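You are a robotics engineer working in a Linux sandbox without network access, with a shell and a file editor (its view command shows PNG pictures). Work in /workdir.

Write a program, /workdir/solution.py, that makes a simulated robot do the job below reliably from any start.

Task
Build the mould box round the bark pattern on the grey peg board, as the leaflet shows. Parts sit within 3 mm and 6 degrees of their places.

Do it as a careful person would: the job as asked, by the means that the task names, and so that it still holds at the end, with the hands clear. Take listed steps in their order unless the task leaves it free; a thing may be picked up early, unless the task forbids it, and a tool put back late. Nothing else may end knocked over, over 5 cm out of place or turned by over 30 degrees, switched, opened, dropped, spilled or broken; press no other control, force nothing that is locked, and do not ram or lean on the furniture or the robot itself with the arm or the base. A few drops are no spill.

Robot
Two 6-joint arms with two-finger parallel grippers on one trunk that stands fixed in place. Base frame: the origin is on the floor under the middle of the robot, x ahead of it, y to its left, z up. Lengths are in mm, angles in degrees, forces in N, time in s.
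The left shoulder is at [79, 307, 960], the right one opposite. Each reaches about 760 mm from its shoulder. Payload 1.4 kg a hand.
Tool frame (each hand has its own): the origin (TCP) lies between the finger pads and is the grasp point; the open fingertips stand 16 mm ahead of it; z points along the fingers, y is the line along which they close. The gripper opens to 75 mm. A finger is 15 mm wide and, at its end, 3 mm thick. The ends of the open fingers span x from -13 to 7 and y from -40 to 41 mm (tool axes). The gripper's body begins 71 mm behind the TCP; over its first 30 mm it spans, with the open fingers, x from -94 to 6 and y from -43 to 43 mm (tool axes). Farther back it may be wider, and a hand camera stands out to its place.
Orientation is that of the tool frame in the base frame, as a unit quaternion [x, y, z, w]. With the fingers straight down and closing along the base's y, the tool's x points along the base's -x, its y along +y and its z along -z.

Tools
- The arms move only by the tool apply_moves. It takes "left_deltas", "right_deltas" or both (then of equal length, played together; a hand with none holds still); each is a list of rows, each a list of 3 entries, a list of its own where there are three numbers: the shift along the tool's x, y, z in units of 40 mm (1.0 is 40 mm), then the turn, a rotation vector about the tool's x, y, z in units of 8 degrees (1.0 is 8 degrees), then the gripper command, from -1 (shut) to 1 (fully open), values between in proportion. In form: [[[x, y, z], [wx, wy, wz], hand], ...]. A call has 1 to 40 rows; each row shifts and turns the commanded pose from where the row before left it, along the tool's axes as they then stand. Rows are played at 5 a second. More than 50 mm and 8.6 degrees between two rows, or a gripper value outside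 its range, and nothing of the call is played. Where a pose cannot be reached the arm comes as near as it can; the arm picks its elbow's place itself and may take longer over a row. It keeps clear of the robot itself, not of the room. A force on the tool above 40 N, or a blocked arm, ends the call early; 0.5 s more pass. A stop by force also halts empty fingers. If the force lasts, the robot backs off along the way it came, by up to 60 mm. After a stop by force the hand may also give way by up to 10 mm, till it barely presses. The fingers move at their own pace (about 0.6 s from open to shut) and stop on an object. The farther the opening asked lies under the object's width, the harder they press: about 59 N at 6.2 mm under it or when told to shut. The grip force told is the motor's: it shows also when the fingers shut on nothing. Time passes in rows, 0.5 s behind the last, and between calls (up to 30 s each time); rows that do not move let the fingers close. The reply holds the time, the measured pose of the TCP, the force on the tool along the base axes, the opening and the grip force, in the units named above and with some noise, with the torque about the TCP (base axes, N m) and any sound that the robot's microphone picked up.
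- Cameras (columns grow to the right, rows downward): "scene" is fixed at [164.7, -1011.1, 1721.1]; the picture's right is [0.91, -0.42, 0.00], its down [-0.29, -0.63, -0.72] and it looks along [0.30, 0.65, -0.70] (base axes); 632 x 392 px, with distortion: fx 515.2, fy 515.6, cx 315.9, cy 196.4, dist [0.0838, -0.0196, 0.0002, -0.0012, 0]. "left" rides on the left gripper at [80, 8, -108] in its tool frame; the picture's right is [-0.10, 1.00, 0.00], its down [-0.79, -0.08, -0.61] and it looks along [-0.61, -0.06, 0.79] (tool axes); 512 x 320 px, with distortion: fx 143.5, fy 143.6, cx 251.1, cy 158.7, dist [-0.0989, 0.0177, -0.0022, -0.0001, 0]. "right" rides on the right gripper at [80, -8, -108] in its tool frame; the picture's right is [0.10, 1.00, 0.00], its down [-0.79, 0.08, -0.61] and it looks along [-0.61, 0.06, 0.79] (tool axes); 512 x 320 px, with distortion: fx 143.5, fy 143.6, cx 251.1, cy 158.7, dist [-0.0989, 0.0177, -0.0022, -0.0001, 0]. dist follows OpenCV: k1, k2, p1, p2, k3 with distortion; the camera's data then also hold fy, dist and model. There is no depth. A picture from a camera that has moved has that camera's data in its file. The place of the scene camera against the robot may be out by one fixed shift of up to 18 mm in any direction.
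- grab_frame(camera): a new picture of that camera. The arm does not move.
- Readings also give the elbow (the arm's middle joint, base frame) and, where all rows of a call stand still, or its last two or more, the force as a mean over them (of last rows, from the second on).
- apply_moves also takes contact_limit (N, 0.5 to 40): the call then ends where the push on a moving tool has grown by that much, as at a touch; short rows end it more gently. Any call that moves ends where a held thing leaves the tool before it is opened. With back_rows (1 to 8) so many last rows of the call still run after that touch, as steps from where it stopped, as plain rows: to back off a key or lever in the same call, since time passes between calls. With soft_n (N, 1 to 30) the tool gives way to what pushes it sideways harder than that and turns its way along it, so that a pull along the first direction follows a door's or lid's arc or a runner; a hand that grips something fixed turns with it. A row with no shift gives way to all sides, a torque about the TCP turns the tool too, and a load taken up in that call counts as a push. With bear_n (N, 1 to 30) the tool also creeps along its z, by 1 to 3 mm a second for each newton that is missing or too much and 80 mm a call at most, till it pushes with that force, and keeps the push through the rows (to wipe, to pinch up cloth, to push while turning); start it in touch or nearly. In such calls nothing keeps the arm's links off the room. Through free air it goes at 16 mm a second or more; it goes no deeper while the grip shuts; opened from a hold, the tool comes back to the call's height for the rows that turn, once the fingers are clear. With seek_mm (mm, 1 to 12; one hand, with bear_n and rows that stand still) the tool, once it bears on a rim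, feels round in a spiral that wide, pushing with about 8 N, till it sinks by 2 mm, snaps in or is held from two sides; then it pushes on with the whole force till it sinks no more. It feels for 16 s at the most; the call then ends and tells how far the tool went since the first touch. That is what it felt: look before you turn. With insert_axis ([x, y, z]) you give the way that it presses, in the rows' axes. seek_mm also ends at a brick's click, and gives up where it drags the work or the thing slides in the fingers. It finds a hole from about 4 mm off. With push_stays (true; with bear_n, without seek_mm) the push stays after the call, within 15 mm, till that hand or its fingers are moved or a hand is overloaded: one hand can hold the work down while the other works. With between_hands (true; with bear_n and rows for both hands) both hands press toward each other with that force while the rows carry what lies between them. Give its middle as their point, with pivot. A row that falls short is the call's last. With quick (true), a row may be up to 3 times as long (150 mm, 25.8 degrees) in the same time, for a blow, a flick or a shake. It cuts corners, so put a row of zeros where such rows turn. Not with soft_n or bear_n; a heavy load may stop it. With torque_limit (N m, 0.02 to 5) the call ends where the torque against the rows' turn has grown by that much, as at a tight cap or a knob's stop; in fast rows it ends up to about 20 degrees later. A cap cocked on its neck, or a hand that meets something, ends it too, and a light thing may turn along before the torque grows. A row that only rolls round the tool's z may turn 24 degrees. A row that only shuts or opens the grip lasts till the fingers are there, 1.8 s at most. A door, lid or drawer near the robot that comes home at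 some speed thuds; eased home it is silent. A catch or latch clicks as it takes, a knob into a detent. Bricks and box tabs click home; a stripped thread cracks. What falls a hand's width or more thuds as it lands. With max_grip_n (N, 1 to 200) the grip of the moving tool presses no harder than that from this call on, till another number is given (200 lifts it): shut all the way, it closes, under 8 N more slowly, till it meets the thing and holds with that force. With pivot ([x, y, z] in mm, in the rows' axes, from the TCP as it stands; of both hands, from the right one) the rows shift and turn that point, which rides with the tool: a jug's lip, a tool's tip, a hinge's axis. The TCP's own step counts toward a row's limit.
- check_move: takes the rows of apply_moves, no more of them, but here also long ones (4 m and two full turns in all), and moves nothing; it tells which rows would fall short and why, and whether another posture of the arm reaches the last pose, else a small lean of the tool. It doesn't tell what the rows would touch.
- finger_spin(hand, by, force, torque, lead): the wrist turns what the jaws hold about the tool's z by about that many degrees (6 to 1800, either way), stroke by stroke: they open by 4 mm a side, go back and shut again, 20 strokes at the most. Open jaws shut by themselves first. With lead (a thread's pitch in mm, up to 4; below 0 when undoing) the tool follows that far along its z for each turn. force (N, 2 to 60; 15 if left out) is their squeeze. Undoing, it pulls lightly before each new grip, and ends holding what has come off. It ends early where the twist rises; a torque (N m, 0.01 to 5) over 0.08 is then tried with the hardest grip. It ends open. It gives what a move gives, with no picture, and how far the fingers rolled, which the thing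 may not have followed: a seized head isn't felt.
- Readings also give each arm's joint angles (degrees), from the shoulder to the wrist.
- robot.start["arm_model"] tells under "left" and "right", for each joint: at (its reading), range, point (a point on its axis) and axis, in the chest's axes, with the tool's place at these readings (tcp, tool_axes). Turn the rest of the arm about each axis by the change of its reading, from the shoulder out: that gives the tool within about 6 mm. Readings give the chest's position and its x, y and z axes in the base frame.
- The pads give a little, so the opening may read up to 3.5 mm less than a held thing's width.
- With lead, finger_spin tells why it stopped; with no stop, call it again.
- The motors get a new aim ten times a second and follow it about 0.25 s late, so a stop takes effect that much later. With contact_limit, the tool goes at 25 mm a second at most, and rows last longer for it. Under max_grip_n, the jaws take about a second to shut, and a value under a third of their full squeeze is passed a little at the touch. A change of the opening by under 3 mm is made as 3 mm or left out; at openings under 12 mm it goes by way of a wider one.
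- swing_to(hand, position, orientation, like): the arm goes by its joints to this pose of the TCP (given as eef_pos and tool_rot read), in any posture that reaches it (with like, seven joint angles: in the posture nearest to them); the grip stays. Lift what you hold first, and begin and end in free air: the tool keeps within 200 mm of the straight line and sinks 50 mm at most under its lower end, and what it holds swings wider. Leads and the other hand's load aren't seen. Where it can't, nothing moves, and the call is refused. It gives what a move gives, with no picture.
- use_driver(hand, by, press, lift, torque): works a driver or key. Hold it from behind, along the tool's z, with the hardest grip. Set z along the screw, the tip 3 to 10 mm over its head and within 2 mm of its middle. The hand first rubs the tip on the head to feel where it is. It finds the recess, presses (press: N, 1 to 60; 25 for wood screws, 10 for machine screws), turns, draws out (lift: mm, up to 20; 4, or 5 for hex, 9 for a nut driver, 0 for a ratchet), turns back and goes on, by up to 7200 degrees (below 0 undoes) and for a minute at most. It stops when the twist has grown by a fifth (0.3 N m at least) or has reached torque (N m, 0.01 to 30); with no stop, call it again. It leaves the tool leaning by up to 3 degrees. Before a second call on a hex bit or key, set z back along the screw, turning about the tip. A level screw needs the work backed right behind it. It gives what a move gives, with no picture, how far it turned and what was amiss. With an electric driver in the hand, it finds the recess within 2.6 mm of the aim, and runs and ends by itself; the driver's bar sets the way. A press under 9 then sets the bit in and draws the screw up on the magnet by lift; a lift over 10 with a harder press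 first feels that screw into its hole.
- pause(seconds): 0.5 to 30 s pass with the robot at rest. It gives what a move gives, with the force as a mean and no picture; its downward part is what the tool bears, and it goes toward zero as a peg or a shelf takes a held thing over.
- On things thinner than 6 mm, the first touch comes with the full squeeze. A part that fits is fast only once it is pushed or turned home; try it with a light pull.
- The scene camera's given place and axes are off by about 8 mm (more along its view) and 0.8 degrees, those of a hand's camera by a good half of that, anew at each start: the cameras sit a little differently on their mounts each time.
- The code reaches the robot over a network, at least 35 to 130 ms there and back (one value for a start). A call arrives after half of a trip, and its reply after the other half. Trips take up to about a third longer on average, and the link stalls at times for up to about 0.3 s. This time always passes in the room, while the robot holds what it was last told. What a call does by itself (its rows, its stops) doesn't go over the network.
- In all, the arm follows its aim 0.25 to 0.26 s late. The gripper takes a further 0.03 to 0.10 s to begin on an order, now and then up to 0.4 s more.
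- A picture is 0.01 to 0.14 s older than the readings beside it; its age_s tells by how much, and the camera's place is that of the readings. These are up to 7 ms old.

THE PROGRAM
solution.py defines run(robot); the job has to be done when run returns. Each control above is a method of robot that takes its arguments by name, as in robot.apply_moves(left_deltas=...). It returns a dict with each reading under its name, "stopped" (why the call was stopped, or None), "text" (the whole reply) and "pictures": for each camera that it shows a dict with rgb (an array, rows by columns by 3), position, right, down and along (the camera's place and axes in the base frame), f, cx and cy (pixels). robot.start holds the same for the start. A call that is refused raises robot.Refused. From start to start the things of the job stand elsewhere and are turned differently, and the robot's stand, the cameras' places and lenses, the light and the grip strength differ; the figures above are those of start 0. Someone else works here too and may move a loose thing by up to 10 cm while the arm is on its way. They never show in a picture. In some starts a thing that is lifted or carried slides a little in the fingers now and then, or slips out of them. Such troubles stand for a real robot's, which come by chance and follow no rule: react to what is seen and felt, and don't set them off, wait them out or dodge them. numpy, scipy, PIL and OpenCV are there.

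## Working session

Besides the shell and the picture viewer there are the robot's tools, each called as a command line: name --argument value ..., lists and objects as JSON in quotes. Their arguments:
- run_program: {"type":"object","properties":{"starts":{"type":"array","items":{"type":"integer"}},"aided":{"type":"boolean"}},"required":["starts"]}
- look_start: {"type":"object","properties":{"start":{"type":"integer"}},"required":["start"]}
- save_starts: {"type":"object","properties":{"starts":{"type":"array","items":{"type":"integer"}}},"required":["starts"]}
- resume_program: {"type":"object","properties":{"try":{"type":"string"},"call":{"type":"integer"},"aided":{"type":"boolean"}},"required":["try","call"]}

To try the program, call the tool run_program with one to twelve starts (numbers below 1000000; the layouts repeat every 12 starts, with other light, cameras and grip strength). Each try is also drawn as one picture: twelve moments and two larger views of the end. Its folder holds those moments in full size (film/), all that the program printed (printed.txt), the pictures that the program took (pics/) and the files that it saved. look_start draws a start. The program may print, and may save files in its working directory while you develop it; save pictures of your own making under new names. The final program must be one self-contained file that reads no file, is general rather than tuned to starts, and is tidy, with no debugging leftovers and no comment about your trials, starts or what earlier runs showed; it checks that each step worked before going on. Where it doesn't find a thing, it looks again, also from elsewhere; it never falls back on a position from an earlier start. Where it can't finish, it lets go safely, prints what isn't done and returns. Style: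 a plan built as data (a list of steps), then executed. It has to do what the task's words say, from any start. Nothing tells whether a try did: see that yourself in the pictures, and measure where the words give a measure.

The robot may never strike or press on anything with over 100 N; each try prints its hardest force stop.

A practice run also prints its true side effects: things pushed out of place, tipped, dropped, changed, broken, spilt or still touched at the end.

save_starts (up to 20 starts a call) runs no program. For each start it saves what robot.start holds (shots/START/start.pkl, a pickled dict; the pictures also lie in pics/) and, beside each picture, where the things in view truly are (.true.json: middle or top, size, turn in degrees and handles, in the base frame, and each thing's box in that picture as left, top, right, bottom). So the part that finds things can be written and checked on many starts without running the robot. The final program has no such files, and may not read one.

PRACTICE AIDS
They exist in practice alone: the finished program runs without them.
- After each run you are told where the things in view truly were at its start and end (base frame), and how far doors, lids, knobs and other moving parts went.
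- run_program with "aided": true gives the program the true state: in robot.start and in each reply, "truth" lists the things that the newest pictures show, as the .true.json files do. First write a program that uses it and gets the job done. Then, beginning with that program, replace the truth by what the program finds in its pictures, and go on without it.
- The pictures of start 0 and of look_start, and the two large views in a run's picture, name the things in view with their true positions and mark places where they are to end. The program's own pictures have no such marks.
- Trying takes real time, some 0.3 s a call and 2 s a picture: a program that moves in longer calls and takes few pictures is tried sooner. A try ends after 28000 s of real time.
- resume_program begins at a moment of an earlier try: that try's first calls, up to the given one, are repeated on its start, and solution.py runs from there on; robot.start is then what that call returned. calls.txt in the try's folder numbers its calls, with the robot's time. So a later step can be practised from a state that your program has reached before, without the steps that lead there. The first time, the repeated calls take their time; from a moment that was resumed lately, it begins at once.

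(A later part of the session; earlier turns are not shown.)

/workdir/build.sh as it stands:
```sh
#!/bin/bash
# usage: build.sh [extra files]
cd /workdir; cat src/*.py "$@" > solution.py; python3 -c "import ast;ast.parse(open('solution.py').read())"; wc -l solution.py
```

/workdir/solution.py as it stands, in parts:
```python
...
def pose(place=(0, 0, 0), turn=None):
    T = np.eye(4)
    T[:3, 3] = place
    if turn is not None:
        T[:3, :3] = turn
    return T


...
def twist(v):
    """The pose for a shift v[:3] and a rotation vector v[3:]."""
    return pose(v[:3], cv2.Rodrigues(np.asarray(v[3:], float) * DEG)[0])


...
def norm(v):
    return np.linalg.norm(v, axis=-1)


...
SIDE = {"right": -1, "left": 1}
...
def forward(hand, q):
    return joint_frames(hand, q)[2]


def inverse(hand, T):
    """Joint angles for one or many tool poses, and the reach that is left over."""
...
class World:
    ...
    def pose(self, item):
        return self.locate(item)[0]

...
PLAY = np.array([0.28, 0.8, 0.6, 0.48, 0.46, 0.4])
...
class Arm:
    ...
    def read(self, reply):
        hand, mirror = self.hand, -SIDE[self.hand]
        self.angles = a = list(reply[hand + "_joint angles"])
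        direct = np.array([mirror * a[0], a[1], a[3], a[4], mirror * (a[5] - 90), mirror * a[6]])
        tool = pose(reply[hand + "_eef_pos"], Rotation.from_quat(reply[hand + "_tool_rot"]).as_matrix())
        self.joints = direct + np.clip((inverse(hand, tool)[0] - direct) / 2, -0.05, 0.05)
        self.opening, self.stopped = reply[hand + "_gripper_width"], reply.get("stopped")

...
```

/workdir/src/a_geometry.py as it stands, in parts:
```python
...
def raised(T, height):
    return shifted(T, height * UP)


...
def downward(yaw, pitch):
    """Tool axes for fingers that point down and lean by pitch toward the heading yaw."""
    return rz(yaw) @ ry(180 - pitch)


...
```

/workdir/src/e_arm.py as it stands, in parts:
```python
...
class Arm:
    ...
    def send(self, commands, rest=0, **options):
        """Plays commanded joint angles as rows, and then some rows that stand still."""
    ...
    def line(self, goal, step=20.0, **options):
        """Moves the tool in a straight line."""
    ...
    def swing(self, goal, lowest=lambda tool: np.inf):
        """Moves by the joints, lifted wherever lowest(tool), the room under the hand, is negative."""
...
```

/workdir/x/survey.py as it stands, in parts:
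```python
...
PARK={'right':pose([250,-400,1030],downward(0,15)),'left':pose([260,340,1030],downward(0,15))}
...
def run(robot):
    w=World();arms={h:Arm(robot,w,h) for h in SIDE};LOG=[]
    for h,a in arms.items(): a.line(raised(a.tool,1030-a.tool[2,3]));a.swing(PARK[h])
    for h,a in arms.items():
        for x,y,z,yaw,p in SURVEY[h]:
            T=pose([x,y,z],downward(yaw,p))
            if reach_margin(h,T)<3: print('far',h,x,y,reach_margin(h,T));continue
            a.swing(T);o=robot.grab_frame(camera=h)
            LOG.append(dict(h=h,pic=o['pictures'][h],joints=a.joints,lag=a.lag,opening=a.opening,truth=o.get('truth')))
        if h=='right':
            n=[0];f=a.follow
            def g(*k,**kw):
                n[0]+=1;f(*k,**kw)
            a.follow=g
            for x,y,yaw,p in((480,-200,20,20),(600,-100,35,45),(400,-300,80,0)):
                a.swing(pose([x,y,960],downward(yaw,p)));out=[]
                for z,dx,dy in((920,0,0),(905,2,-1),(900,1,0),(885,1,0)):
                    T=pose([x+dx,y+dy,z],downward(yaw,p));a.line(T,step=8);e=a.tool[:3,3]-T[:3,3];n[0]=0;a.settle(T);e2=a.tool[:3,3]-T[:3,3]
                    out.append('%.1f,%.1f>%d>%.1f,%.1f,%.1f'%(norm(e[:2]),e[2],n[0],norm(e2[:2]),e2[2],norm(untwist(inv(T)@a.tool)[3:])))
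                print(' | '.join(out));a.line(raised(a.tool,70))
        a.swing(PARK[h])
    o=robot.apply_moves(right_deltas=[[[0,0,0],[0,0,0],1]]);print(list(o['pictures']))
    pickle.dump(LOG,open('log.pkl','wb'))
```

run_program --starts '[0,1,2,3,4,5,6,7,8,9,10,11]' --aided true

```text
start 0: the program crashed; ended at 0 s after 0 calls; force stops 0; side effects: none; picture: runs/009_start0/film.png
truly, at the start (base frame, mm): peg board middle [482.0, -165.0, 762.0], turned 96.0 degrees; corner post middle [685.0, -340.0, 773.0], turned -38.0 degrees; corner post middle [657.0, -135.0, 773.0], turned -63.0 degrees; corner post middle [764.0, -420.0, 773.0], turned 170.0 degrees; corner post middle [414.0, -518.0, 773.0], turned -83.0 degrees; long mould wall middle [561.0, 221.0, 777.0], turned -2.0 degrees; notched mould wall middle [559.0, 171.0, 777.0], turned -2.0 degrees; long mould wall middle [558.0, 121.0, 777.0], turned -2.0 degrees; notched mould wall middle [556.0, 71.0, 777.0], turned -2.0 degrees; bark pattern middle [410.0, 51.0, 749.0], turned 124.0 degrees; wooden bridge middle [397.0, -391.0, 750.0], turned 78.0 degrees; sprue pin middle [698.0, -235.0, 774.0], turned 170.0 degrees; vent pin middle [501.0, -403.0, 779.0], turned -109.0 degrees; silicone beaker middle [465.0, 440.0, 918.0], turned -90.0 degrees; air filter middle [465.0, 365.0, 896.0], turned -90.0 degrees; blue pump valve middle [555.0, 380.0, 905.0], turned -90.0 degrees
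truly, at the end (base frame, mm): peg board middle [482.0, -165.0, 762.0], turned 96.0 degrees; corner post middle [685.0, -340.0, 773.0], turned -38.0 degrees; corner post middle [657.0, -135.0, 773.0], turned -63.0 degrees; corner post middle [764.0, -420.0, 773.0], turned 170.0 degrees; corner post middle [414.0, -518.0, 773.0], turned -83.0 degrees; long mould wall middle [561.0, 221.0, 777.0], turned -2.0 degrees; notched mould wall middle [559.0, 171.0, 777.0], turned -2.0 degrees; long mould wall middle [558.0, 121.0, 777.0], turned -2.0 degrees; notched mould wall middle [556.0, 71.0, 777.0], turned -2.0 degrees; bark pattern middle [410.0, 51.0, 749.0], turned 124.0 degrees; wooden bridge middle [397.0, -391.0, 750.0], turned 78.0 degrees; sprue pin middle [698.0, -235.0, 774.0], turned 170.0 degrees; vent pin middle [501.0, -403.0, 779.0], turned -109.0 degrees; silicone beaker middle [465.0, 440.0, 918.0], turned -90.0 degrees; air filter middle [465.0, 365.0, 896.0], turned -90.0 degrees; blue pump valve middle [555.0, 380.0, 905.0], turned -90.0 degrees
Traceback (most recent call last):
  File "solution.py", line 830, in run
    for h,a in arms.items(): a.line(raised(a.tool,1030-a.tool[2,3]));a.swing(PARK[h])
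                             ~~~~~~^^^^^^^^^^^^^^^^^^^^^^^^^^^^^^^^^
  File "solution.py", line 771, in line
    raise Failure(f"the {self.hand} arm cannot reach that far")
<run_path>.Failure: the right arm cannot reach that far

start 1: the program crashed; ended at 0 s after 0 calls; force stops 0; side effects: none; picture: runs/009_start1/film.png
truly, at the start (base frame, mm): peg board middle [389.0, -177.0, 762.0], turned -16.0 degrees; corner post middle [487.0, -411.0, 773.0], turned 166.0 degrees; corner post middle [584.0, -526.0, 773.0], turned -52.0 degrees; corner post middle [626.0, -71.0, 773.0], turned 148.0 degrees; corner post middle [628.0, -299.0, 773.0], turned -12.0 degrees; long mould wall middle [545.0, 205.0, 777.0], turned 5.0 degrees; notched mould wall middle [550.0, 155.0, 777.0], turned 5.0 degrees; long mould wall middle [554.0, 105.0, 777.0], turned 5.0 degrees; notched mould wall middle [559.0, 55.0, 777.0], turned 5.0 degrees; bark pattern middle [362.0, 95.0, 749.0], turned 1.0 degrees; wooden bridge middle [308.0, -470.0, 750.0], turned -100.0 degrees; sprue pin middle [384.0, -519.0, 774.0], turned 142.0 degrees; vent pin middle [381.0, -416.0, 779.0], turned -85.0 degrees; silicone beaker middle [365.0, 440.0, 918.0], turned -90.0 degrees; air filter middle [365.0, 365.0, 896.0], turned -90.0 degrees; blue pump valve middle [455.0, 380.0, 905.0], turned -90.0 degrees
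truly, at the end (base frame, mm): peg board middle [389.0, -177.0, 762.0], turned -16.0 degrees; corner post middle [487.0, -411.0, 773.0], turned 166.0 degrees; corner post middle [584.0, -526.0, 773.0], turned -52.0 degrees; corner post middle [626.0, -71.0, 773.0], turned 148.0 degrees; corner post middle [628.0, -299.0, 773.0], turned -12.0 degrees; long mould wall middle [545.0, 205.0, 777.0], turned 5.0 degrees; notched mould wall middle [550.0, 155.0, 777.0], turned 5.0 degrees; long mould wall middle [554.0, 105.0, 777.0], turned 5.0 degrees; notched mould wall middle [559.0, 55.0, 777.0], turned 5.0 degrees; bark pattern middle [362.0, 95.0, 749.0], turned 1.0 degrees; wooden bridge middle [308.0, -470.0, 750.0], turned -100.0 degrees; sprue pin middle [384.0, -519.0, 774.0], turned 142.0 degrees; vent pin middle [381.0, -416.0, 779.0], turned -85.0 degrees; silicone beaker middle [365.0, 440.0, 918.0], turned -90.0 degrees; air filter middle [365.0, 365.0, 896.0], turned -90.0 degrees; blue pump valve middle [455.0, 380.0, 905.0], turned -90.0 degrees
Traceback (most recent call last):
  File "solution.py", line 830, in run
    for h,a in arms.items(): a.line(raised(a.tool,1030-a.tool[2,3]));a.swing(PARK[h])
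                             ~~~~~~^^^^^^^^^^^^^^^^^^^^^^^^^^^^^^^^^
  File "solution.py", line 771, in line
    raise Failure(f"the {self.hand} arm cannot reach that far")
<run_path>.Failure: the right arm cannot reach that far

start 2: the program crashed; ended at 0 s after 0 calls; force stops 0; side effects: none; picture: runs/009_start2/film.png
truly, at the start (base frame, mm): peg board middle [523.0, 39.0, 762.0], turned 176.0 degrees; corner post middle [565.0, -116.0, 773.0], turned 34.0 degrees; corner post middle [438.0, -215.0, 773.0], turned 77.0 degrees; corner post middle [432.0, -270.0, 773.0], turned 6.0 degrees; corner post middle [686.0, -115.0, 773.0], turned -30.0 degrees; long mould wall middle [628.0, 363.0, 777.0], turned -24.0 degrees; notched mould wall middle [607.0, 317.0, 777.0], turned -24.0 degrees; long mould wall middle [586.0, 272.0, 777.0], turned -24.0 degrees; notched mould wall middle [566.0, 226.0, 777.0], turned -24.0 degrees; bark pattern middle [401.0, 202.0, 749.0], turned -30.0 degrees; wooden bridge middle [354.0, -262.0, 750.0], turned 67.0 degrees; sprue pin middle [693.0, -214.0, 774.0], turned 131.0 degrees; vent pin middle [550.0, -252.0, 779.0], turned -79.0 degrees; silicone beaker middle [416.0, 640.0, 918.0], turned -90.0 degrees; small slotted disc middle [436.0, -515.0, 752.0], turned -73.0 degrees; large slotted disc middle [441.0, -645.0, 752.0], turned -90.0 degrees
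truly, at the end (base frame, mm): peg board middle [523.0, 39.0, 762.0], turned 176.0 degrees; corner post middle [565.0, -116.0, 773.0], turned 34.0 degrees; corner post middle [438.0, -215.0, 773.0], turned 77.0 degrees; corner post middle [432.0, -270.0, 773.0], turned 6.0 degrees; corner post middle [686.0, -115.0, 773.0], turned -30.0 degrees; long mould wall middle [628.0, 363.0, 777.0], turned -24.0 degrees; notched mould wall middle [607.0, 317.0, 777.0], turned -24.0 degrees; long mould wall middle [586.0, 272.0, 777.0], turned -24.0 degrees; notched mould wall middle [566.0, 226.0, 777.0], turned -24.0 degrees; bark pattern middle [401.0, 202.0, 749.0], turned -30.0 degrees; wooden bridge middle [354.0, -262.0, 750.0], turned 67.0 degrees; sprue pin middle [693.0, -214.0, 774.0], turned 131.0 degrees; vent pin middle [550.0, -252.0, 779.0], turned -79.0 degrees; silicone beaker middle [416.0, 640.0, 918.0], turned -90.0 degrees; small slotted disc middle [436.0, -515.0, 752.0], turned -73.0 degrees; large slotted disc middle [441.0, -645.0, 752.0], turned -90.0 degrees
Traceback (most recent call last):
  File "solution.py", line 830, in run
    for h,a in arms.items(): a.line(raised(a.tool,1030-a.tool[2,3]));a.swing(PARK[h])
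                             ~~~~~~^^^^^^^^^^^^^^^^^^^^^^^^^^^^^^^^^
  File "solution.py", line 771, in line
    raise Failure(f"the {self.hand} arm cannot reach that far")
<run_path>.Failure: the right arm cannot reach that far

start 3: the program crashed; ended at 0 s after 0 calls; force stops 0; side effects: none; picture: runs/009_start3/film.png
truly, at the start (base frame, mm): peg board middle [496.0, -110.0, 762.0], turned -89.0 degrees; corner post middle [621.0, -148.0, 773.0], turned 70.0 degrees; corner post middle [581.0, -403.0, 773.0], turned -100.0 degrees; corner post middle [337.0, -133.0, 773.0], turned 45.0 degrees; corner post middle [641.0, -213.0, 773.0], turned -37.0 degrees; long mould wall middle [538.0, 222.0, 777.0], turned 1.0 degrees; notched mould wall middle [539.0, 172.0, 777.0], turned 1.0 degrees; long mould wall middle [539.0, 122.0, 777.0], turned 1.0 degrees; notched mould wall middle [540.0, 72.0, 777.0], turned 1.0 degrees; bark pattern middle [421.0, 227.0, 749.0], turned 175.0 degrees; wooden bridge middle [619.0, -276.0, 750.0], turned 171.0 degrees; sprue pin middle [675.0, -26.0, 774.0], turned 11.0 degrees; vent pin middle [431.0, -340.0, 779.0], turned -95.0 degrees; wall rack middle [539.0, 147.0, 750.0], turned -89.0 degrees; pin block middle [434.0, -311.0, 758.0], turned -95.0 degrees; air filter middle [415.0, 415.0, 896.0], turned -90.0 degrees
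truly, at the end (base frame, mm): peg board middle [496.0, -110.0, 762.0], turned -89.0 degrees; corner post middle [621.0, -148.0, 773.0], turned 70.0 degrees; corner post middle [581.0, -403.0, 773.0], turned -100.0 degrees; corner post middle [337.0, -133.0, 773.0], turned 45.0 degrees; corner post middle [641.0, -213.0, 773.0], turned -37.0 degrees; long mould wall middle [538.0, 222.0, 777.0], turned 1.0 degrees; notched mould wall middle [539.0, 172.0, 777.0], turned 1.0 degrees; long mould wall middle [539.0, 122.0, 777.0], turned 1.0 degrees; notched mould wall middle [540.0, 72.0, 777.0], turned 1.0 degrees; bark pattern middle [421.0, 227.0, 749.0], turned 175.0 degrees; wooden bridge middle [619.0, -276.0, 750.0], turned 171.0 degrees; sprue pin middle [675.0, -26.0, 774.0], turned 11.0 degrees; vent pin middle [431.0, -340.0, 779.0], turned -95.0 degrees; wall rack middle [539.0, 147.0, 750.0], turned -89.0 degrees; pin block middle [434.0, -311.0, 758.0], turned -95.0 degrees; air filter middle [415.0, 415.0, 896.0], turned -90.0 degrees
Traceback (most recent call last):
  File "solution.py", line 830, in run
    for h,a in arms.items(): a.line(raised(a.tool,1030-a.tool[2,3]));a.swing(PARK[h])
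                             ~~~~~~^^^^^^^^^^^^^^^^^^^^^^^^^^^^^^^^^
  File "solution.py", line 771, in line
    raise Failure(f"the {self.hand} arm cannot reach that far")
<run_path>.Failure: the right arm cannot reach that far

start 4: the program crashed; ended at 0 s after 0 calls; force stops 0; side effects: none; picture: runs/009_start4/film.png
truly, at the start (base frame, mm): peg board middle [627.0, 35.0, 762.0], turned 5.0 degrees; corner post middle [640.0, -259.0, 773.0], turned 49.0 degrees; corner post middle [467.0, -7.0, 773.0], turned 67.0 degrees; corner post middle [521.0, -331.0, 773.0], turned 121.0 degrees; corner post middle [752.0, -262.0, 773.0], turned -56.0 degrees; long mould wall middle [586.0, 332.0, 777.0], turned -25.0 degrees; notched mould wall middle [565.0, 287.0, 777.0], turned -25.0 degrees; long mould wall middle [544.0, 241.0, 777.0], turned -25.0 degrees; notched mould wall middle [523.0, 196.0, 777.0], turned -25.0 degrees; bark pattern middle [388.0, 286.0, 749.0], turned 76.0 degrees; wooden bridge middle [667.0, -92.0, 750.0], turned 178.0 degrees; sprue pin middle [553.0, -174.0, 774.0], turned -82.0 degrees; vent pin middle [416.0, -152.0, 779.0], turned -85.0 degrees; air filter middle [466.0, 565.0, 896.0], turned -90.0 degrees; silicone beaker middle [466.0, 640.0, 918.0], turned -90.0 degrees; small slotted disc middle [486.0, -515.0, 752.0], turned -73.0 degrees
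truly, at the end (base frame, mm): peg board middle [627.0, 35.0, 762.0], turned 5.0 degrees; corner post middle [640.0, -259.0, 773.0], turned 49.0 degrees; corner post middle [467.0, -7.0, 773.0], turned 67.0 degrees; corner post middle [521.0, -331.0, 773.0], turned 121.0 degrees; corner post middle [752.0, -262.0, 773.0], turned -56.0 degrees; long mould wall middle [586.0, 332.0, 777.0], turned -25.0 degrees; notched mould wall middle [565.0, 287.0, 777.0], turned -25.0 degrees; long mould wall middle [544.0, 241.0, 777.0], turned -25.0 degrees; notched mould wall middle [523.0, 196.0, 777.0], turned -25.0 degrees; bark pattern middle [388.0, 286.0, 749.0], turned 76.0 degrees; wooden bridge middle [667.0, -92.0, 750.0], turned 178.0 degrees; sprue pin middle [553.0, -174.0, 774.0], turned -82.0 degrees; vent pin middle [416.0, -152.0, 779.0], turned -85.0 degrees; air filter middle [466.0, 565.0, 896.0], turned -90.0 degrees; silicone beaker middle [466.0, 640.0, 918.0], turned -90.0 degrees; small slotted disc middle [486.0, -515.0, 752.0], turned -73.0 degrees
Traceback (most recent call last):
  File "solution.py", line 830, in run
    for h,a in arms.items(): a.line(raised(a.tool,1030-a.tool[2,3]));a.swing(PARK[h])
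                             ~~~~~~^^^^^^^^^^^^^^^^^^^^^^^^^^^^^^^^^
  File "solution.py", line 771, in line
    raise Failure(f"the {self.hand} arm cannot reach that far")
<run_path>.Failure: the right arm cannot reach that far

start 5: the program crashed; ended at 0 s after 0 calls; force stops 0; side effects: none; picture: runs/009_start5/film.png
truly, at the start (base frame, mm): peg board middle [507.0, -82.0, 762.0], turned -84.0 degrees; corner post middle [365.0, -182.0, 773.0], turned 72.0 degrees; corner post middle [585.0, -497.0, 773.0], turned -87.0 degrees; corner post middle [694.0, -126.0, 773.0], turned 43.0 degrees; corner post middle [641.0, -315.0, 773.0], turned -87.0 degrees; long mould wall middle [544.0, 224.0, 777.0], turned -6.0 degrees; notched mould wall middle [539.0, 175.0, 777.0], turned -6.0 degrees; long mould wall middle [534.0, 125.0, 777.0], turned -6.0 degrees; notched mould wall middle [528.0, 75.0, 777.0], turned -6.0 degrees; bark pattern middle [389.0, 258.0, 749.0], turned 174.0 degrees; wooden bridge middle [497.0, -417.0, 750.0], turned -176.0 degrees; sprue pin middle [700.0, -269.0, 774.0], turned 179.0 degrees; vent pin middle [393.0, -331.0, 779.0], turned -118.0 degrees; pin block middle [407.0, -304.0, 758.0], turned -118.0 degrees; air filter middle [415.0, 415.0, 896.0], turned -90.0 degrees; wall rack middle [536.0, 150.0, 750.0], turned -96.0 degrees
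truly, at the end (base frame, mm): peg board middle [507.0, -82.0, 762.0], turned -84.0 degrees; corner post middle [365.0, -182.0, 773.0], turned 72.0 degrees; corner post middle [585.0, -497.0, 773.0], turned -87.0 degrees; corner post middle [694.0, -126.0, 773.0], turned 43.0 degrees; corner post middle [641.0, -315.0, 773.0], turned -87.0 degrees; long mould wall middle [544.0, 224.0, 777.0], turned -6.0 degrees; notched mould wall middle [539.0, 175.0, 777.0], turned -6.0 degrees; long mould wall middle [534.0, 125.0, 777.0], turned -6.0 degrees; notched mould wall middle [528.0, 75.0, 777.0], turned -6.0 degrees; bark pattern middle [389.0, 258.0, 749.0], turned 174.0 degrees; wooden bridge middle [497.0, -417.0, 750.0], turned -176.0 degrees; sprue pin middle [700.0, -269.0, 774.0], turned 179.0 degrees; vent pin middle [393.0, -331.0, 779.0], turned -118.0 degrees; pin block middle [407.0, -304.0, 758.0], turned -118.0 degrees; air filter middle [415.0, 415.0, 896.0], turned -90.0 degrees; wall rack middle [536.0, 150.0, 750.0], turned -96.0 degrees
Traceback (most recent call last):
  File "solution.py", line 830, in run
    for h,a in arms.items(): a.line(raised(a.tool,1030-a.tool[2,3]));a.swing(PARK[h])
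                             ~~~~~~^^^^^^^^^^^^^^^^^^^^^^^^^^^^^^^^^
  File "solution.py", line 771, in line
    raise Failure(f"the {self.hand} arm cannot reach that far")
<run_path>.Failure: the right arm cannot reach that far

start 6: the program crashed; ended at 0 s after 0 calls; force stops 0; side effects: none; picture: runs/009_start6/film.png
truly, at the start (base frame, mm): peg board middle [576.0, -49.0, 762.0], turned -77.0 degrees; corner post middle [406.0, -212.0, 773.0], turned -150.0 degrees; corner post middle [670.0, -329.0, 773.0], turned -98.0 degrees; corner post middle [410.0, -130.0, 773.0], turned 157.0 degrees; corner post middle [686.0, -413.0, 773.0], turned -132.0 degrees; long mould wall middle [562.0, 268.0, 777.0], turned -9.0 degrees; notched mould wall middle [555.0, 218.0, 777.0], turned -9.0 degrees; long mould wall middle [547.0, 169.0, 777.0], turned -9.0 degrees; notched mould wall middle [540.0, 119.0, 777.0], turned -9.0 degrees; bark pattern middle [538.0, 347.0, 749.0], turned -8.0 degrees; wooden bridge middle [561.0, -431.0, 750.0], turned -8.0 degrees; sprue pin middle [587.0, -240.0, 774.0], turned 104.0 degrees; vent pin middle [490.0, -286.0, 779.0], turned -125.0 degrees; wall rack middle [551.0, 194.0, 750.0], turned -99.0 degrees; air filter middle [465.0, 465.0, 896.0], turned -90.0 degrees; small slotted disc middle [486.0, -615.0, 752.0], turned -73.0 degrees
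truly, at the end (base frame, mm): peg board middle [576.0, -49.0, 762.0], turned -77.0 degrees; corner post middle [406.0, -212.0, 773.0], turned -150.0 degrees; corner post middle [670.0, -329.0, 773.0], turned -98.0 degrees; corner post middle [410.0, -130.0, 773.0], turned 157.0 degrees; corner post middle [686.0, -413.0, 773.0], turned -132.0 degrees; long mould wall middle [562.0, 268.0, 777.0], turned -9.0 degrees; notched mould wall middle [555.0, 218.0, 777.0], turned -9.0 degrees; long mould wall middle [547.0, 169.0, 777.0], turned -9.0 degrees; notched mould wall middle [540.0, 119.0, 777.0], turned -9.0 degrees; bark pattern middle [538.0, 347.0, 749.0], turned -8.0 degrees; wooden bridge middle [561.0, -431.0, 750.0], turned -8.0 degrees; sprue pin middle [587.0, -240.0, 774.0], turned 104.0 degrees; vent pin middle [490.0, -286.0, 779.0], turned -125.0 degrees; wall rack middle [551.0, 194.0, 750.0], turned -99.0 degrees; air filter middle [465.0, 465.0, 896.0], turned -90.0 degrees; small slotted disc middle [486.0, -615.0, 752.0], turned -73.0 degrees
Traceback (most recent call last):
  File "solution.py", line 830, in run
    for h,a in arms.items(): a.line(raised(a.tool,1030-a.tool[2,3]));a.swing(PARK[h])
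                             ~~~~~~^^^^^^^^^^^^^^^^^^^^^^^^^^^^^^^^^
  File "solution.py", line 771, in line
    raise Failure(f"the {self.hand} arm cannot reach that far")
<run_path>.Failure: the right arm cannot reach that far

start 7: the program crashed; ended at 0 s after 0 calls; force stops 0; side effects: none; picture: runs/009_start7/film.png
truly, at the start (base frame, mm): peg board middle [503.0, 24.0, 762.0], turned -91.0 degrees; corner post middle [527.0, -129.0, 773.0], turned 44.0 degrees; corner post middle [599.0, -372.0, 773.0], turned -171.0 degrees; corner post middle [636.0, -78.0, 773.0], turned -147.0 degrees; corner post middle [426.0, -120.0, 773.0], turned -38.0 degrees; long mould wall middle [581.0, 338.0, 777.0], turned -9.0 degrees; notched mould wall middle [572.0, 289.0, 777.0], turned -9.0 degrees; long mould wall middle [564.0, 239.0, 777.0], turned -9.0 degrees; notched mould wall middle [556.0, 190.0, 777.0], turned -9.0 degrees; bark pattern middle [428.0, 249.0, 749.0], turned 176.0 degrees; wooden bridge middle [532.0, -247.0, 750.0], turned 73.0 degrees; sprue pin middle [644.0, -131.0, 774.0], turned 131.0 degrees; vent pin middle [415.0, -281.0, 779.0], turned -96.0 degrees; air filter middle [415.0, 515.0, 896.0], turned -90.0 degrees; silicone beaker middle [415.0, 590.0, 918.0], turned -90.0 degrees; pin block middle [418.0, -251.0, 758.0], turned -96.0 degrees
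truly, at the end (base frame, mm): peg board middle [503.0, 24.0, 762.0], turned -91.0 degrees; corner post middle [527.0, -129.0, 773.0], turned 44.0 degrees; corner post middle [599.0, -372.0, 773.0], turned -171.0 degrees; corner post middle [636.0, -78.0, 773.0], turned -147.0 degrees; corner post middle [426.0, -120.0, 773.0], turned -38.0 degrees; long mould wall middle [581.0, 338.0, 777.0], turned -9.0 degrees; notched mould wall middle [572.0, 289.0, 777.0], turned -9.0 degrees; long mould wall middle [564.0, 239.0, 777.0], turned -9.0 degrees; notched mould wall middle [556.0, 190.0, 777.0], turned -9.0 degrees; bark pattern middle [428.0, 249.0, 749.0], turned 176.0 degrees; wooden bridge middle [532.0, -247.0, 750.0], turned 73.0 degrees; sprue pin middle [644.0, -131.0, 774.0], turned 131.0 degrees; vent pin middle [415.0, -281.0, 779.0], turned -96.0 degrees; air filter middle [415.0, 515.0, 896.0], turned -90.0 degrees; silicone beaker middle [415.0, 590.0, 918.0], turned -90.0 degrees; pin block middle [418.0, -251.0, 758.0], turned -96.0 degrees
Traceback (most recent call last):
  File "solution.py", line 830, in run
    for h,a in arms.items(): a.line(raised(a.tool,1030-a.tool[2,3]));a.swing(PARK[h])
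                             ~~~~~~^^^^^^^^^^^^^^^^^^^^^^^^^^^^^^^^^
  File "solution.py", line 771, in line
    raise Failure(f"the {self.hand} arm cannot reach that far")
<run_path>.Failure: the right arm cannot reach that far

start 8: the program crashed; ended at 0 s after 0 calls; force stops 0; side effects: none; picture: runs/009_start8/film.png
truly, at the start (base frame, mm): peg board middle [359.0, -168.0, 762.0], turned -80.0 degrees; corner post middle [553.0, -285.0, 773.0], turned 13.0 degrees; corner post middle [534.0, -459.0, 773.0], turned 117.0 degrees; corner post middle [546.0, -27.0, 773.0], turned 52.0 degrees; corner post middle [538.0, -351.0, 773.0], turned -141.0 degrees; long mould wall middle [536.0, 214.0, 777.0], turned -5.0 degrees; notched mould wall middle [531.0, 164.0, 777.0], turned -5.0 degrees; long mould wall middle [526.0, 114.0, 777.0], turned -5.0 degrees; notched mould wall middle [522.0, 64.0, 777.0], turned -5.0 degrees; bark pattern middle [525.0, -210.0, 749.0], turned -19.0 degrees; wooden bridge middle [305.0, -404.0, 750.0], turned 72.0 degrees; sprue pin middle [501.0, -515.0, 774.0], turned 86.0 degrees; vent pin middle [408.0, -454.0, 779.0], turned -81.0 degrees; air filter middle [365.0, 365.0, 896.0], turned -90.0 degrees; silicone beaker middle [365.0, 440.0, 918.0], turned -90.0 degrees; blue pump valve middle [455.0, 380.0, 905.0], turned -90.0 degrees
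truly, at the end (base frame, mm): peg board middle [359.0, -168.0, 762.0], turned -80.0 degrees; corner post middle [553.0, -285.0, 773.0], turned 13.0 degrees; corner post middle [534.0, -459.0, 773.0], turned 117.0 degrees; corner post middle [546.0, -27.0, 773.0], turned 52.0 degrees; corner post middle [538.0, -351.0, 773.0], turned -141.0 degrees; long mould wall middle [536.0, 214.0, 777.0], turned -5.0 degrees; notched mould wall middle [531.0, 164.0, 777.0], turned -5.0 degrees; long mould wall middle [526.0, 114.0, 777.0], turned -5.0 degrees; notched mould wall middle [522.0, 64.0, 777.0], turned -5.0 degrees; bark pattern middle [525.0, -210.0, 749.0], turned -19.0 degrees; wooden bridge middle [305.0, -404.0, 750.0], turned 72.0 degrees; sprue pin middle [501.0, -515.0, 774.0], turned 86.0 degrees; vent pin middle [408.0, -454.0, 779.0], turned -81.0 degrees; air filter middle [365.0, 365.0, 896.0], turned -90.0 degrees; silicone beaker middle [365.0, 440.0, 918.0], turned -90.0 degrees; blue pump valve middle [455.0, 380.0, 905.0], turned -90.0 degrees
Traceback (most recent call last):
  File "solution.py", line 830, in run
    for h,a in arms.items(): a.line(raised(a.tool,1030-a.tool[2,3]));a.swing(PARK[h])
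                             ~~~~~~^^^^^^^^^^^^^^^^^^^^^^^^^^^^^^^^^
  File "solution.py", line 771, in line
    raise Failure(f"the {self.hand} arm cannot reach that far")
<run_path>.Failure: the right arm cannot reach that far

start 9: the program crashed; ended at 0 s after 0 calls; force stops 0; side effects: none; picture: runs/009_start9/film.png
truly, at the start (base frame, mm): peg board middle [495.0, -148.0, 762.0], turned -27.0 degrees; corner post middle [364.0, -498.0, 773.0], turned 139.0 degrees; corner post middle [416.0, -557.0, 773.0], turned 21.0 degrees; corner post middle [300.0, -214.0, 773.0], turned -6.0 degrees; corner post middle [595.0, -338.0, 773.0], turned 169.0 degrees; long mould wall middle [589.0, 170.0, 777.0], turned -38.0 degrees; notched mould wall middle [558.0, 131.0, 777.0], turned -38.0 degrees; long mould wall middle [527.0, 92.0, 777.0], turned -38.0 degrees; notched mould wall middle [496.0, 53.0, 777.0], turned -38.0 degrees; bark pattern middle [338.0, 68.0, 749.0], turned -97.0 degrees; wooden bridge middle [287.0, -349.0, 750.0], turned 90.0 degrees; sprue pin middle [322.0, -153.0, 774.0], turned -129.0 degrees; vent pin middle [424.0, -402.0, 779.0], turned -87.0 degrees; silicone beaker middle [365.0, 440.0, 918.0], turned -90.0 degrees; air filter middle [365.0, 365.0, 896.0], turned -90.0 degrees; blue pump valve middle [455.0, 380.0, 905.0], turned -90.0 degrees
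truly, at the end (base frame, mm): peg board middle [495.0, -148.0, 762.0], turned -27.0 degrees; corner post middle [364.0, -498.0, 773.0], turned 139.0 degrees; corner post middle [416.0, -557.0, 773.0], turned 21.0 degrees; corner post middle [300.0, -214.0, 773.0], turned -6.0 degrees; corner post middle [595.0, -338.0, 773.0], turned 169.0 degrees; long mould wall middle [589.0, 170.0, 777.0], turned -38.0 degrees; notched mould wall middle [558.0, 131.0, 777.0], turned -38.0 degrees; long mould wall middle [527.0, 92.0, 777.0], turned -38.0 degrees; notched mould wall middle [496.0, 53.0, 777.0], turned -38.0 degrees; bark pattern middle [338.0, 68.0, 749.0], turned -97.0 degrees; wooden bridge middle [287.0, -349.0, 750.0], turned 90.0 degrees; sprue pin middle [322.0, -153.0, 774.0], turned -129.0 degrees; vent pin middle [424.0, -402.0, 779.0], turned -87.0 degrees; silicone beaker middle [365.0, 440.0, 918.0], turned -90.0 degrees; air filter middle [365.0, 365.0, 896.0], turned -90.0 degrees; blue pump valve middle [455.0, 380.0, 905.0], turned -90.0 degrees
Traceback (most recent call last):
  File "solution.py", line 830, in run
    for h,a in arms.items(): a.line(raised(a.tool,1030-a.tool[2,3]));a.swing(PARK[h])
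                             ~~~~~~^^^^^^^^^^^^^^^^^^^^^^^^^^^^^^^^^
  File "solution.py", line 771, in line
    raise Failure(f"the {self.hand} arm cannot reach that far")
<run_path>.Failure: the right arm cannot reach that far

start 10: the program crashed; ended at 0 s after 0 calls; force stops 0; side effects: none; picture: runs/009_start10/film.png
truly, at the start (base frame, mm): peg board middle [406.0, -167.0, 762.0], turned -82.0 degrees; corner post middle [262.0, -196.0, 773.0], turned 47.0 degrees; corner post middle [405.0, -492.0, 773.0], turned 55.0 degrees; corner post middle [554.0, -187.0, 773.0], turned 57.0 degrees; corner post middle [549.0, -313.0, 773.0], turned 144.0 degrees; long mould wall middle [520.0, 146.0, 777.0], turned -4.0 degrees; notched mould wall middle [517.0, 96.0, 777.0], turned -4.0 degrees; long mould wall middle [514.0, 47.0, 777.0], turned -4.0 degrees; notched mould wall middle [511.0, -3.0, 777.0], turned -4.0 degrees; bark pattern middle [381.0, 18.0, 749.0], turned 39.0 degrees; wooden bridge middle [338.0, -438.0, 750.0], turned 85.0 degrees; sprue pin middle [537.0, -135.0, 774.0], turned 118.0 degrees; vent pin middle [501.0, -451.0, 779.0], turned -70.0 degrees; silicone beaker middle [365.0, 440.0, 918.0], turned -90.0 degrees; air filter middle [365.0, 365.0, 896.0], turned -90.0 degrees; blue pump valve middle [455.0, 380.0, 905.0], turned -90.0 degrees
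truly, at the end (base frame, mm): peg board middle [406.0, -167.0, 762.0], turned -82.0 degrees; corner post middle [262.0, -196.0, 773.0], turned 47.0 degrees; corner post middle [405.0, -492.0, 773.0], turned 55.0 degrees; corner post middle [554.0, -187.0, 773.0], turned 57.0 degrees; corner post middle [549.0, -313.0, 773.0], turned 144.0 degrees; long mould wall middle [520.0, 146.0, 777.0], turned -4.0 degrees; notched mould wall middle [517.0, 96.0, 777.0], turned -4.0 degrees; long mould wall middle [514.0, 47.0, 777.0], turned -4.0 degrees; notched mould wall middle [511.0, -3.0, 777.0], turned -4.0 degrees; bark pattern middle [381.0, 18.0, 749.0], turned 39.0 degrees; wooden bridge middle [338.0, -438.0, 750.0], turned 85.0 degrees; sprue pin middle [537.0, -135.0, 774.0], turned 118.0 degrees; vent pin middle [501.0, -451.0, 779.0], turned -70.0 degrees; silicone beaker middle [365.0, 440.0, 918.0], turned -90.0 degrees; air filter middle [365.0, 365.0, 896.0], turned -90.0 degrees; blue pump valve middle [455.0, 380.0, 905.0], turned -90.0 degrees
Traceback (most recent call last):
  File "solution.py", line 830, in run
    for h,a in arms.items(): a.line(raised(a.tool,1030-a.tool[2,3]));a.swing(PARK[h])
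                             ~~~~~~^^^^^^^^^^^^^^^^^^^^^^^^^^^^^^^^^
  File "solution.py", line 771, in line
    raise Failure(f"the {self.hand} arm cannot reach that far")
<run_path>.Failure: the right arm cannot reach that far

start 11: the program crashed; ended at 0 s after 0 calls; force stops 0; side effects: none; picture: runs/009_start11/film.png
truly, at the start (base frame, mm): peg board middle [468.0, -152.0, 762.0], turned -65.0 degrees; corner post middle [553.0, -344.0, 773.0], turned -100.0 degrees; corner post middle [612.0, -387.0, 773.0], turned -119.0 degrees; corner post middle [694.0, -491.0, 773.0], turned 154.0 degrees; corner post middle [644.0, -244.0, 773.0], turned -11.0 degrees; long mould wall middle [512.0, 176.0, 777.0], turned -1.0 degrees; notched mould wall middle [510.0, 126.0, 777.0], turned -1.0 degrees; long mould wall middle [509.0, 76.0, 777.0], turned -1.0 degrees; notched mould wall middle [508.0, 26.0, 777.0], turned -1.0 degrees; bark pattern middle [371.0, 185.0, 749.0], turned 170.0 degrees; wooden bridge middle [274.0, -85.0, 750.0], turned 76.0 degrees; sprue pin middle [322.0, -352.0, 774.0], turned 163.0 degrees; vent pin middle [483.0, -411.0, 779.0], turned -93.0 degrees; silicone beaker middle [365.0, 440.0, 918.0], turned -90.0 degrees; air filter middle [365.0, 365.0, 896.0], turned -90.0 degrees; blue pump valve middle [455.0, 380.0, 905.0], turned -90.0 degrees
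truly, at the end (base frame, mm): peg board middle [468.0, -152.0, 762.0], turned -65.0 degrees; corner post middle [553.0, -344.0, 773.0], turned -100.0 degrees; corner post middle [612.0, -387.0, 773.0], turned -119.0 degrees; corner post middle [694.0, -491.0, 773.0], turned 154.0 degrees; corner post middle [644.0, -244.0, 773.0], turned -11.0 degrees; long mould wall middle [512.0, 176.0, 777.0], turned -1.0 degrees; notched mould wall middle [510.0, 126.0, 777.0], turned -1.0 degrees; long mould wall middle [509.0, 76.0, 777.0], turned -1.0 degrees; notched mould wall middle [508.0, 26.0, 777.0], turned -1.0 degrees; bark pattern middle [371.0, 185.0, 749.0], turned 170.0 degrees; wooden bridge middle [274.0, -85.0, 750.0], turned 76.0 degrees; sprue pin middle [322.0, -352.0, 774.0], turned 163.0 degrees; vent pin middle [483.0, -411.0, 779.0], turned -93.0 degrees; silicone beaker middle [365.0, 440.0, 918.0], turned -90.0 degrees; air filter middle [365.0, 365.0, 896.0], turned -90.0 degrees; blue pump valve middle [455.0, 380.0, 905.0], turned -90.0 degrees
Traceback (most recent call last):
  File "solution.py", line 830, in run
    for h,a in arms.items(): a.line(raised(a.tool,1030-a.tool[2,3]));a.swing(PARK[h])
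                             ~~~~~~^^^^^^^^^^^^^^^^^^^^^^^^^^^^^^^^^
  File "solution.py", line 771, in line
    raise Failure(f"the {self.hand} arm cannot reach that far")
<run_path>.Failure: the right arm cannot reach that far
```

```bash
cd /workdir; ls runs
```

```text
002_start1
003_start0
005_start10
006_start10
007_start19
007_start3
007_start7
008_start2
009_start0
009_start1
009_start10
009_start11
009_start2
009_start3
009_start4
009_start5
009_start6
009_start7
009_start8
009_start9
```

```bash
cd /workdir && sed -i 's/a.line(raised(a.tool,1030-a.tool\[2,3\]));a.swing(PARK\[h\])/a.swing(PARK[h])/' x/survey.py && cat > mock.py <<'E'
import sys,pickle,os
os.makedirs('/tmp/m',exist_ok=True)
exec(open('/workdir/solution.py').read())
class Mock:
    class Refused(Exception):pass
    def __init__(s,n):
        s.start=pickle.load(open(f'/workdir/shots/{n}/start.pkl','rb'));s.q={};s.c={};s.g={h:75. for h in SIDE};s.rng=np.random.default_rng(0);s.n=0
        s.start['truth']=[t for t in __import__('json').load(open(f'/workdir/shots/{n}/pics/000_scene.true.json'))['things']]
        for h in SIDE: s.c[h]=pose(s.start[h+'_eef_pos'],Rotation.from_quat(s.start[h+'_tool_rot']).as_matrix());s.q[h]=inverse(h,s.c[h])[0]
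    def reply(s):
        o={'stopped':None,'text':'','pictures':{},'clock':0};s.n+=1
        for h in SIDE:
            q=s.q[h];m=-SIDE[h];T=forward(h,q)
            o.update({h+'_joint angles':np.round([m*q[0],q[1],0,q[2],q[3],m*q[4]+90,m*q[5]],1),h+'_eef_pos':T[:3,3],h+'_tool_rot':Rotation.from_matrix(T[:3,:3]).as_quat(),h+'_gripper_width':s.g[h],h+'_force':[0,0,0],h+'_grip_force':0})
        return o
    def track(s,h):
        q,sp=inverse(h,s.c[h]);assert sp>-0.01,'unreachable';w=PLAY*s.rng.uniform(.85,1.15,6);s.q[h]=np.clip(s.q[h],q-w,q+w)
    def apply_moves(s,left_deltas=None,right_deltas=None,**k):
        for h,rows in(('left',left_deltas),('right',right_deltas)):
            if rows is None:continue
            assert 1<=len(rows)<=40
            for a,b,g in rows:
                assert norm(np.array(a))*40<=50 and norm(np.array(b))*8<=8.6
                s.c[h]=s.c[h]@twist(np.r_[np.array(a)*40,np.array(b)*8]);s.track(h);s.g[h]=37.5*(g+1)
        return s.reply()
    def swing_to(s,hand,position,orientation,like=None):
        s.c[hand]=pose(position,Rotation.from_quat(orientation).as_matrix());s.track(hand);return s.reply()
    def grab_frame(s,camera): return {'pictures':{camera:s.start['pictures'][camera]},'truth':s.start['truth']}
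os.chdir('/tmp/m');m=Mock(int(sys.argv[1]) if len(sys.argv)>1 else 0);run(m);print('calls',m.n)
E
./build.sh x/survey.py && python3 mock.py
```

```text
850 solution.py
0.3,0.6>0>0.3,0.6,0.0 | 0.5,-0.5>2>0.2,-1.0,0.1 | 0.3,0.1>0>0.3,0.1,0.0 | 0.6,0.9>3>0.2,0.0,0.2
0.5,0.6>1>0.3,-0.3,0.1 | 0.5,1.9>0>0.5,1.9,0.1 | 0.5,0.3>0>0.5,0.3,0.2 | 0.3,-0.6>0>0.3,-0.6,0.1
0.9,0.3>2>0.3,-0.5,0.1 | 0.8,0.1>1>0.3,-0.2,0.1 | 0.3,0.6>0>0.3,0.6,0.1 | 1.1,0.3>1>0.3,-0.4,0.1
[]
calls 68
```

run_program --starts '[0]' --aided true

```text
start 0: the program ran to its end; ended at 121 s after 106 calls; force stops 0; side effects: none; picture: runs/010_start0/film.png
truly, at the start (base frame, mm): peg board middle [482.0, -165.0, 762.0], turned 96.0 degrees; corner post middle [685.0, -340.0, 773.0], turned -38.0 degrees; corner post middle [657.0, -135.0, 773.0], turned -63.0 degrees; corner post middle [764.0, -420.0, 773.0], turned 170.0 degrees; corner post middle [414.0, -518.0, 773.0], turned -83.0 degrees; long mould wall middle [561.0, 221.0, 777.0], turned -2.0 degrees; notched mould wall middle [559.0, 171.0, 777.0], turned -2.0 degrees; long mould wall middle [558.0, 121.0, 777.0], turned -2.0 degrees; notched mould wall middle [556.0, 71.0, 777.0], turned -2.0 degrees; bark pattern middle [410.0, 51.0, 749.0], turned 124.0 degrees; wooden bridge middle [397.0, -391.0, 750.0], turned 78.0 degrees; sprue pin middle [698.0, -235.0, 774.0], turned 170.0 degrees; vent pin middle [501.0, -403.0, 779.0], turned -109.0 degrees; silicone beaker middle [465.0, 440.0, 918.0], turned -90.0 degrees; air filter middle [465.0, 365.0, 896.0], turned -90.0 degrees; blue pump valve middle [555.0, 380.0, 905.0], turned -90.0 degrees
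truly, at the end (base frame, mm): peg board middle [482.0, -165.0, 762.0], turned 96.0 degrees; corner post middle [685.0, -340.0, 773.0], turned -38.0 degrees; corner post middle [657.0, -135.0, 773.0], turned -63.0 degrees; corner post middle [764.0, -420.0, 773.0], turned 170.0 degrees; corner post middle [414.0, -518.0, 773.0], turned -83.0 degrees; long mould wall middle [561.0, 221.0, 777.0], turned -2.0 degrees; notched mould wall middle [559.0, 171.0, 777.0], turned -2.0 degrees; long mould wall middle [558.0, 121.0, 777.0], turned -2.0 degrees; notched mould wall middle [556.0, 71.0, 777.0], turned -2.0 degrees; bark pattern middle [410.0, 51.0, 749.0], turned 124.0 degrees; wooden bridge middle [397.0, -391.0, 750.0], turned 78.0 degrees; sprue pin middle [698.0, -235.0, 774.0], turned 170.0 degrees; vent pin middle [501.0, -403.0, 779.0], turned -109.0 degrees; air filter middle [465.0, 365.0, 896.0], turned -90.0 degrees; silicone beaker middle [465.0, 440.0, 918.0], turned -90.0 degrees; blue pump valve middle [555.0, 380.0, 905.0], turned -90.0 degrees
1.7,0.5>1>0.4,0.1,0.4 | 0.3,-0.3>0>0.3,-0.3,0.3 | 1.4,-1.7>1>0.3,-3.0,0.3 | 0.5,-0.4>6>1.0,-1.7,0.9
1.5,1.9>3>0.3,-1.2,0.3 | 2.7,0.0>6>2.0,-1.7,0.3 | 1.2,2.0>3>0.2,-2.5,0.2 | 0.3,4.3>2>0.1,-2.1,0.1
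1.4,-0.2>1>0.3,-2.0,0.5 | 1.1,1.3>5>0.4,-0.4,0.9 | 1.3,3.2>4>0.4,0.7,0.2 | 0.8,-0.8>2>0.4,-1.1,0.4
[]
```

```bash
cd /workdir && python3 - <<'E'
s=open('x/survey.py').read()
a=s.index("        if h=='right':");b=s.index("        a.swing(PARK[h])\n    o=")
s=s[:a]+'''        if h=='right':
            S=[]
            for x,y,yaw,p in((480,-200,20,20),(600,-100,35,45)):
                a.swing(pose([x,y,960],downward(yaw,p)));a.line(pose([x,y,900],downward(yaw,p)),step=8)
                for d,n,rest in((0.1,16,0),(-0.1,24,0),(0.2,14,1),(-0.2,14,2),(1.5,1,0),(0,2,1),(0.1,6,0),(-1.5,1,0),(0,2,1),(-0.1,6,0)):
                    for k in range(n):
                        a.send([a.command+d*PLAY/0.5],rest=rest);S.append((a.command,a.joints))
                a.line(raised(a.tool,70))
            pickle.dump(S,open('steps.pkl','wb'))
'''+s[b:]
open('x/survey.py','w').write(s)
E
./build.sh x/survey.py && python3 mock.py
```

```text
848 solution.py
[]
calls 217
```

run_program --starts '[1,4,9]' --aided true

```text
start 1: the program ran to its end; ended at 228 s after 231 calls; force stops 0; side effects: none; picture: runs/011_start1/film.png
truly, at the start (base frame, mm): peg board middle [389.0, -177.0, 762.0], turned -16.0 degrees; corner post middle [487.0, -411.0, 773.0], turned 166.0 degrees; corner post middle [584.0, -526.0, 773.0], turned -52.0 degrees; corner post middle [626.0, -71.0, 773.0], turned 148.0 degrees; corner post middle [628.0, -299.0, 773.0], turned -12.0 degrees; long mould wall middle [545.0, 205.0, 777.0], turned 5.0 degrees; notched mould wall middle [550.0, 155.0, 777.0], turned 5.0 degrees; long mould wall middle [554.0, 105.0, 777.0], turned 5.0 degrees; notched mould wall middle [559.0, 55.0, 777.0], turned 5.0 degrees; bark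 pattern middle [362.0, 95.0, 749.0], turned 1.0 degrees; wooden bridge middle [308.0, -470.0, 750.0], turned -100.0 degrees; sprue pin middle [384.0, -519.0, 774.0], turned 142.0 degrees; vent pin middle [381.0, -416.0, 779.0], turned -85.0 degrees; silicone beaker middle [365.0, 440.0, 918.0], turned -90.0 degrees; air filter middle [365.0, 365.0, 896.0], turned -90.0 degrees; blue pump valve middle [455.0, 380.0, 905.0], turned -90.0 degrees
truly, at the end (base frame, mm): peg board middle [389.0, -177.0, 762.0], turned -16.0 degrees; corner post middle [487.0, -411.0, 773.0], turned 166.0 degrees; corner post middle [584.0, -526.0, 773.0], turned -52.0 degrees; corner post middle [626.0, -71.0, 773.0], turned 148.0 degrees; corner post middle [628.0, -299.0, 773.0], turned -12.0 degrees; long mould wall middle [545.0, 205.0, 777.0], turned 5.0 degrees; notched mould wall middle [550.0, 155.0, 777.0], turned 5.0 degrees; long mould wall middle [554.0, 105.0, 777.0], turned 5.0 degrees; notched mould wall middle [559.0, 55.0, 777.0], turned 5.0 degrees; bark pattern middle [362.0, 95.0, 749.0], turned 1.0 degrees; wooden bridge middle [308.0, -470.0, 750.0], turned -100.0 degrees; sprue pin middle [384.0, -519.0, 774.0], turned 142.0 degrees; vent pin middle [381.0, -416.0, 779.0], turned -85.0 degrees; air filter middle [365.0, 365.0, 896.0], turned -90.0 degrees; silicone beaker middle [365.0, 440.0, 918.0], turned -90.0 degrees; blue pump valve middle [455.0, 380.0, 905.0], turned -90.0 degrees
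[]

start 4: the program ran to its end; ended at 244 s after 231 calls; force stops 0; side effects: none; picture: runs/011_start4/film.png
truly, at the start (base frame, mm): peg board middle [627.0, 35.0, 762.0], turned 5.0 degrees; corner post middle [640.0, -259.0, 773.0], turned 49.0 degrees; corner post middle [467.0, -7.0, 773.0], turned 67.0 degrees; corner post middle [521.0, -331.0, 773.0], turned 121.0 degrees; corner post middle [752.0, -262.0, 773.0], turned -56.0 degrees; long mould wall middle [586.0, 332.0, 777.0], turned -25.0 degrees; notched mould wall middle [565.0, 287.0, 777.0], turned -25.0 degrees; long mould wall middle [544.0, 241.0, 777.0], turned -25.0 degrees; notched mould wall middle [523.0, 196.0, 777.0], turned -25.0 degrees; bark pattern middle [388.0, 286.0, 749.0], turned 76.0 degrees; wooden bridge middle [667.0, -92.0, 750.0], turned 178.0 degrees; sprue pin middle [553.0, -174.0, 774.0], turned -82.0 degrees; vent pin middle [416.0, -152.0, 779.0], turned -85.0 degrees; air filter middle [466.0, 565.0, 896.0], turned -90.0 degrees; silicone beaker middle [466.0, 640.0, 918.0], turned -90.0 degrees; small slotted disc middle [486.0, -515.0, 752.0], turned -73.0 degrees
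truly, at the end (base frame, mm): peg board middle [627.0, 35.0, 762.0], turned 5.0 degrees; corner post middle [640.0, -259.0, 773.0], turned 49.0 degrees; corner post middle [467.0, -7.0, 773.0], turned 67.0 degrees; corner post middle [521.0, -331.0, 773.0], turned 121.0 degrees; corner post middle [752.0, -262.0, 773.0], turned -56.0 degrees; long mould wall middle [586.0, 332.0, 777.0], turned -25.0 degrees; notched mould wall middle [565.0, 287.0, 777.0], turned -25.0 degrees; long mould wall middle [544.0, 241.0, 777.0], turned -25.0 degrees; notched mould wall middle [523.0, 196.0, 777.0], turned -25.0 degrees; bark pattern middle [388.0, 286.0, 749.0], turned 76.0 degrees; wooden bridge middle [667.0, -92.0, 750.0], turned 178.0 degrees; sprue pin middle [553.0, -174.0, 774.0], turned -82.0 degrees; vent pin middle [416.0, -152.0, 779.0], turned -85.0 degrees; air filter middle [466.0, 565.0, 896.0], turned -90.0 degrees; silicone beaker middle [466.0, 640.0, 918.0], turned -90.0 degrees; small slotted disc middle [486.0, -515.0, 752.0], turned -73.0 degrees
[]

start 9: the program ran to its end; ended at 247 s after 231 calls; force stops 0; side effects: none; picture: runs/011_start9/film.png
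truly, at the start (base frame, mm): peg board middle [495.0, -148.0, 762.0], turned -27.0 degrees; corner post middle [364.0, -498.0, 773.0], turned 139.0 degrees; corner post middle [416.0, -557.0, 773.0], turned 21.0 degrees; corner post middle [300.0, -214.0, 773.0], turned -6.0 degrees; corner post middle [595.0, -338.0, 773.0], turned 169.0 degrees; long mould wall middle [589.0, 170.0, 777.0], turned -38.0 degrees; notched mould wall middle [558.0, 131.0, 777.0], turned -38.0 degrees; long mould wall middle [527.0, 92.0, 777.0], turned -38.0 degrees; notched mould wall middle [496.0, 53.0, 777.0], turned -38.0 degrees; bark pattern middle [338.0, 68.0, 749.0], turned -97.0 degrees; wooden bridge middle [287.0, -349.0, 750.0], turned 90.0 degrees; sprue pin middle [322.0, -153.0, 774.0], turned -129.0 degrees; vent pin middle [424.0, -402.0, 779.0], turned -87.0 degrees; silicone beaker middle [365.0, 440.0, 918.0], turned -90.0 degrees; air filter middle [365.0, 365.0, 896.0], turned -90.0 degrees; blue pump valve middle [455.0, 380.0, 905.0], turned -90.0 degrees
truly, at the end (base frame, mm): peg board middle [495.0, -148.0, 762.0], turned -27.0 degrees; corner post middle [364.0, -498.0, 773.0], turned 139.0 degrees; corner post middle [416.0, -557.0, 773.0], turned 21.0 degrees; corner post middle [300.0, -214.0, 773.0], turned -6.0 degrees; corner post middle [595.0, -338.0, 773.0], turned 169.0 degrees; long mould wall middle [589.0, 170.0, 777.0], turned -38.0 degrees; notched mould wall middle [558.0, 131.0, 777.0], turned -38.0 degrees; long mould wall middle [527.0, 92.0, 777.0], turned -38.0 degrees; notched mould wall middle [496.0, 53.0, 777.0], turned -38.0 degrees; bark pattern middle [338.0, 68.0, 749.0], turned -97.0 degrees; wooden bridge middle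 [287.0, -349.0, 750.0], turned 90.0 degrees; sprue pin middle [322.0, -153.0, 774.0], turned -129.0 degrees; vent pin middle [424.0, -402.0, 779.0], turned -87.0 degrees; air filter middle [365.0, 365.0, 896.0], turned -90.0 degrees; silicone beaker middle [365.0, 440.0, 918.0], turned -90.0 degrees; blue pump valve middle [455.0, 380.0, 905.0], turned -90.0 degrees
[]
```

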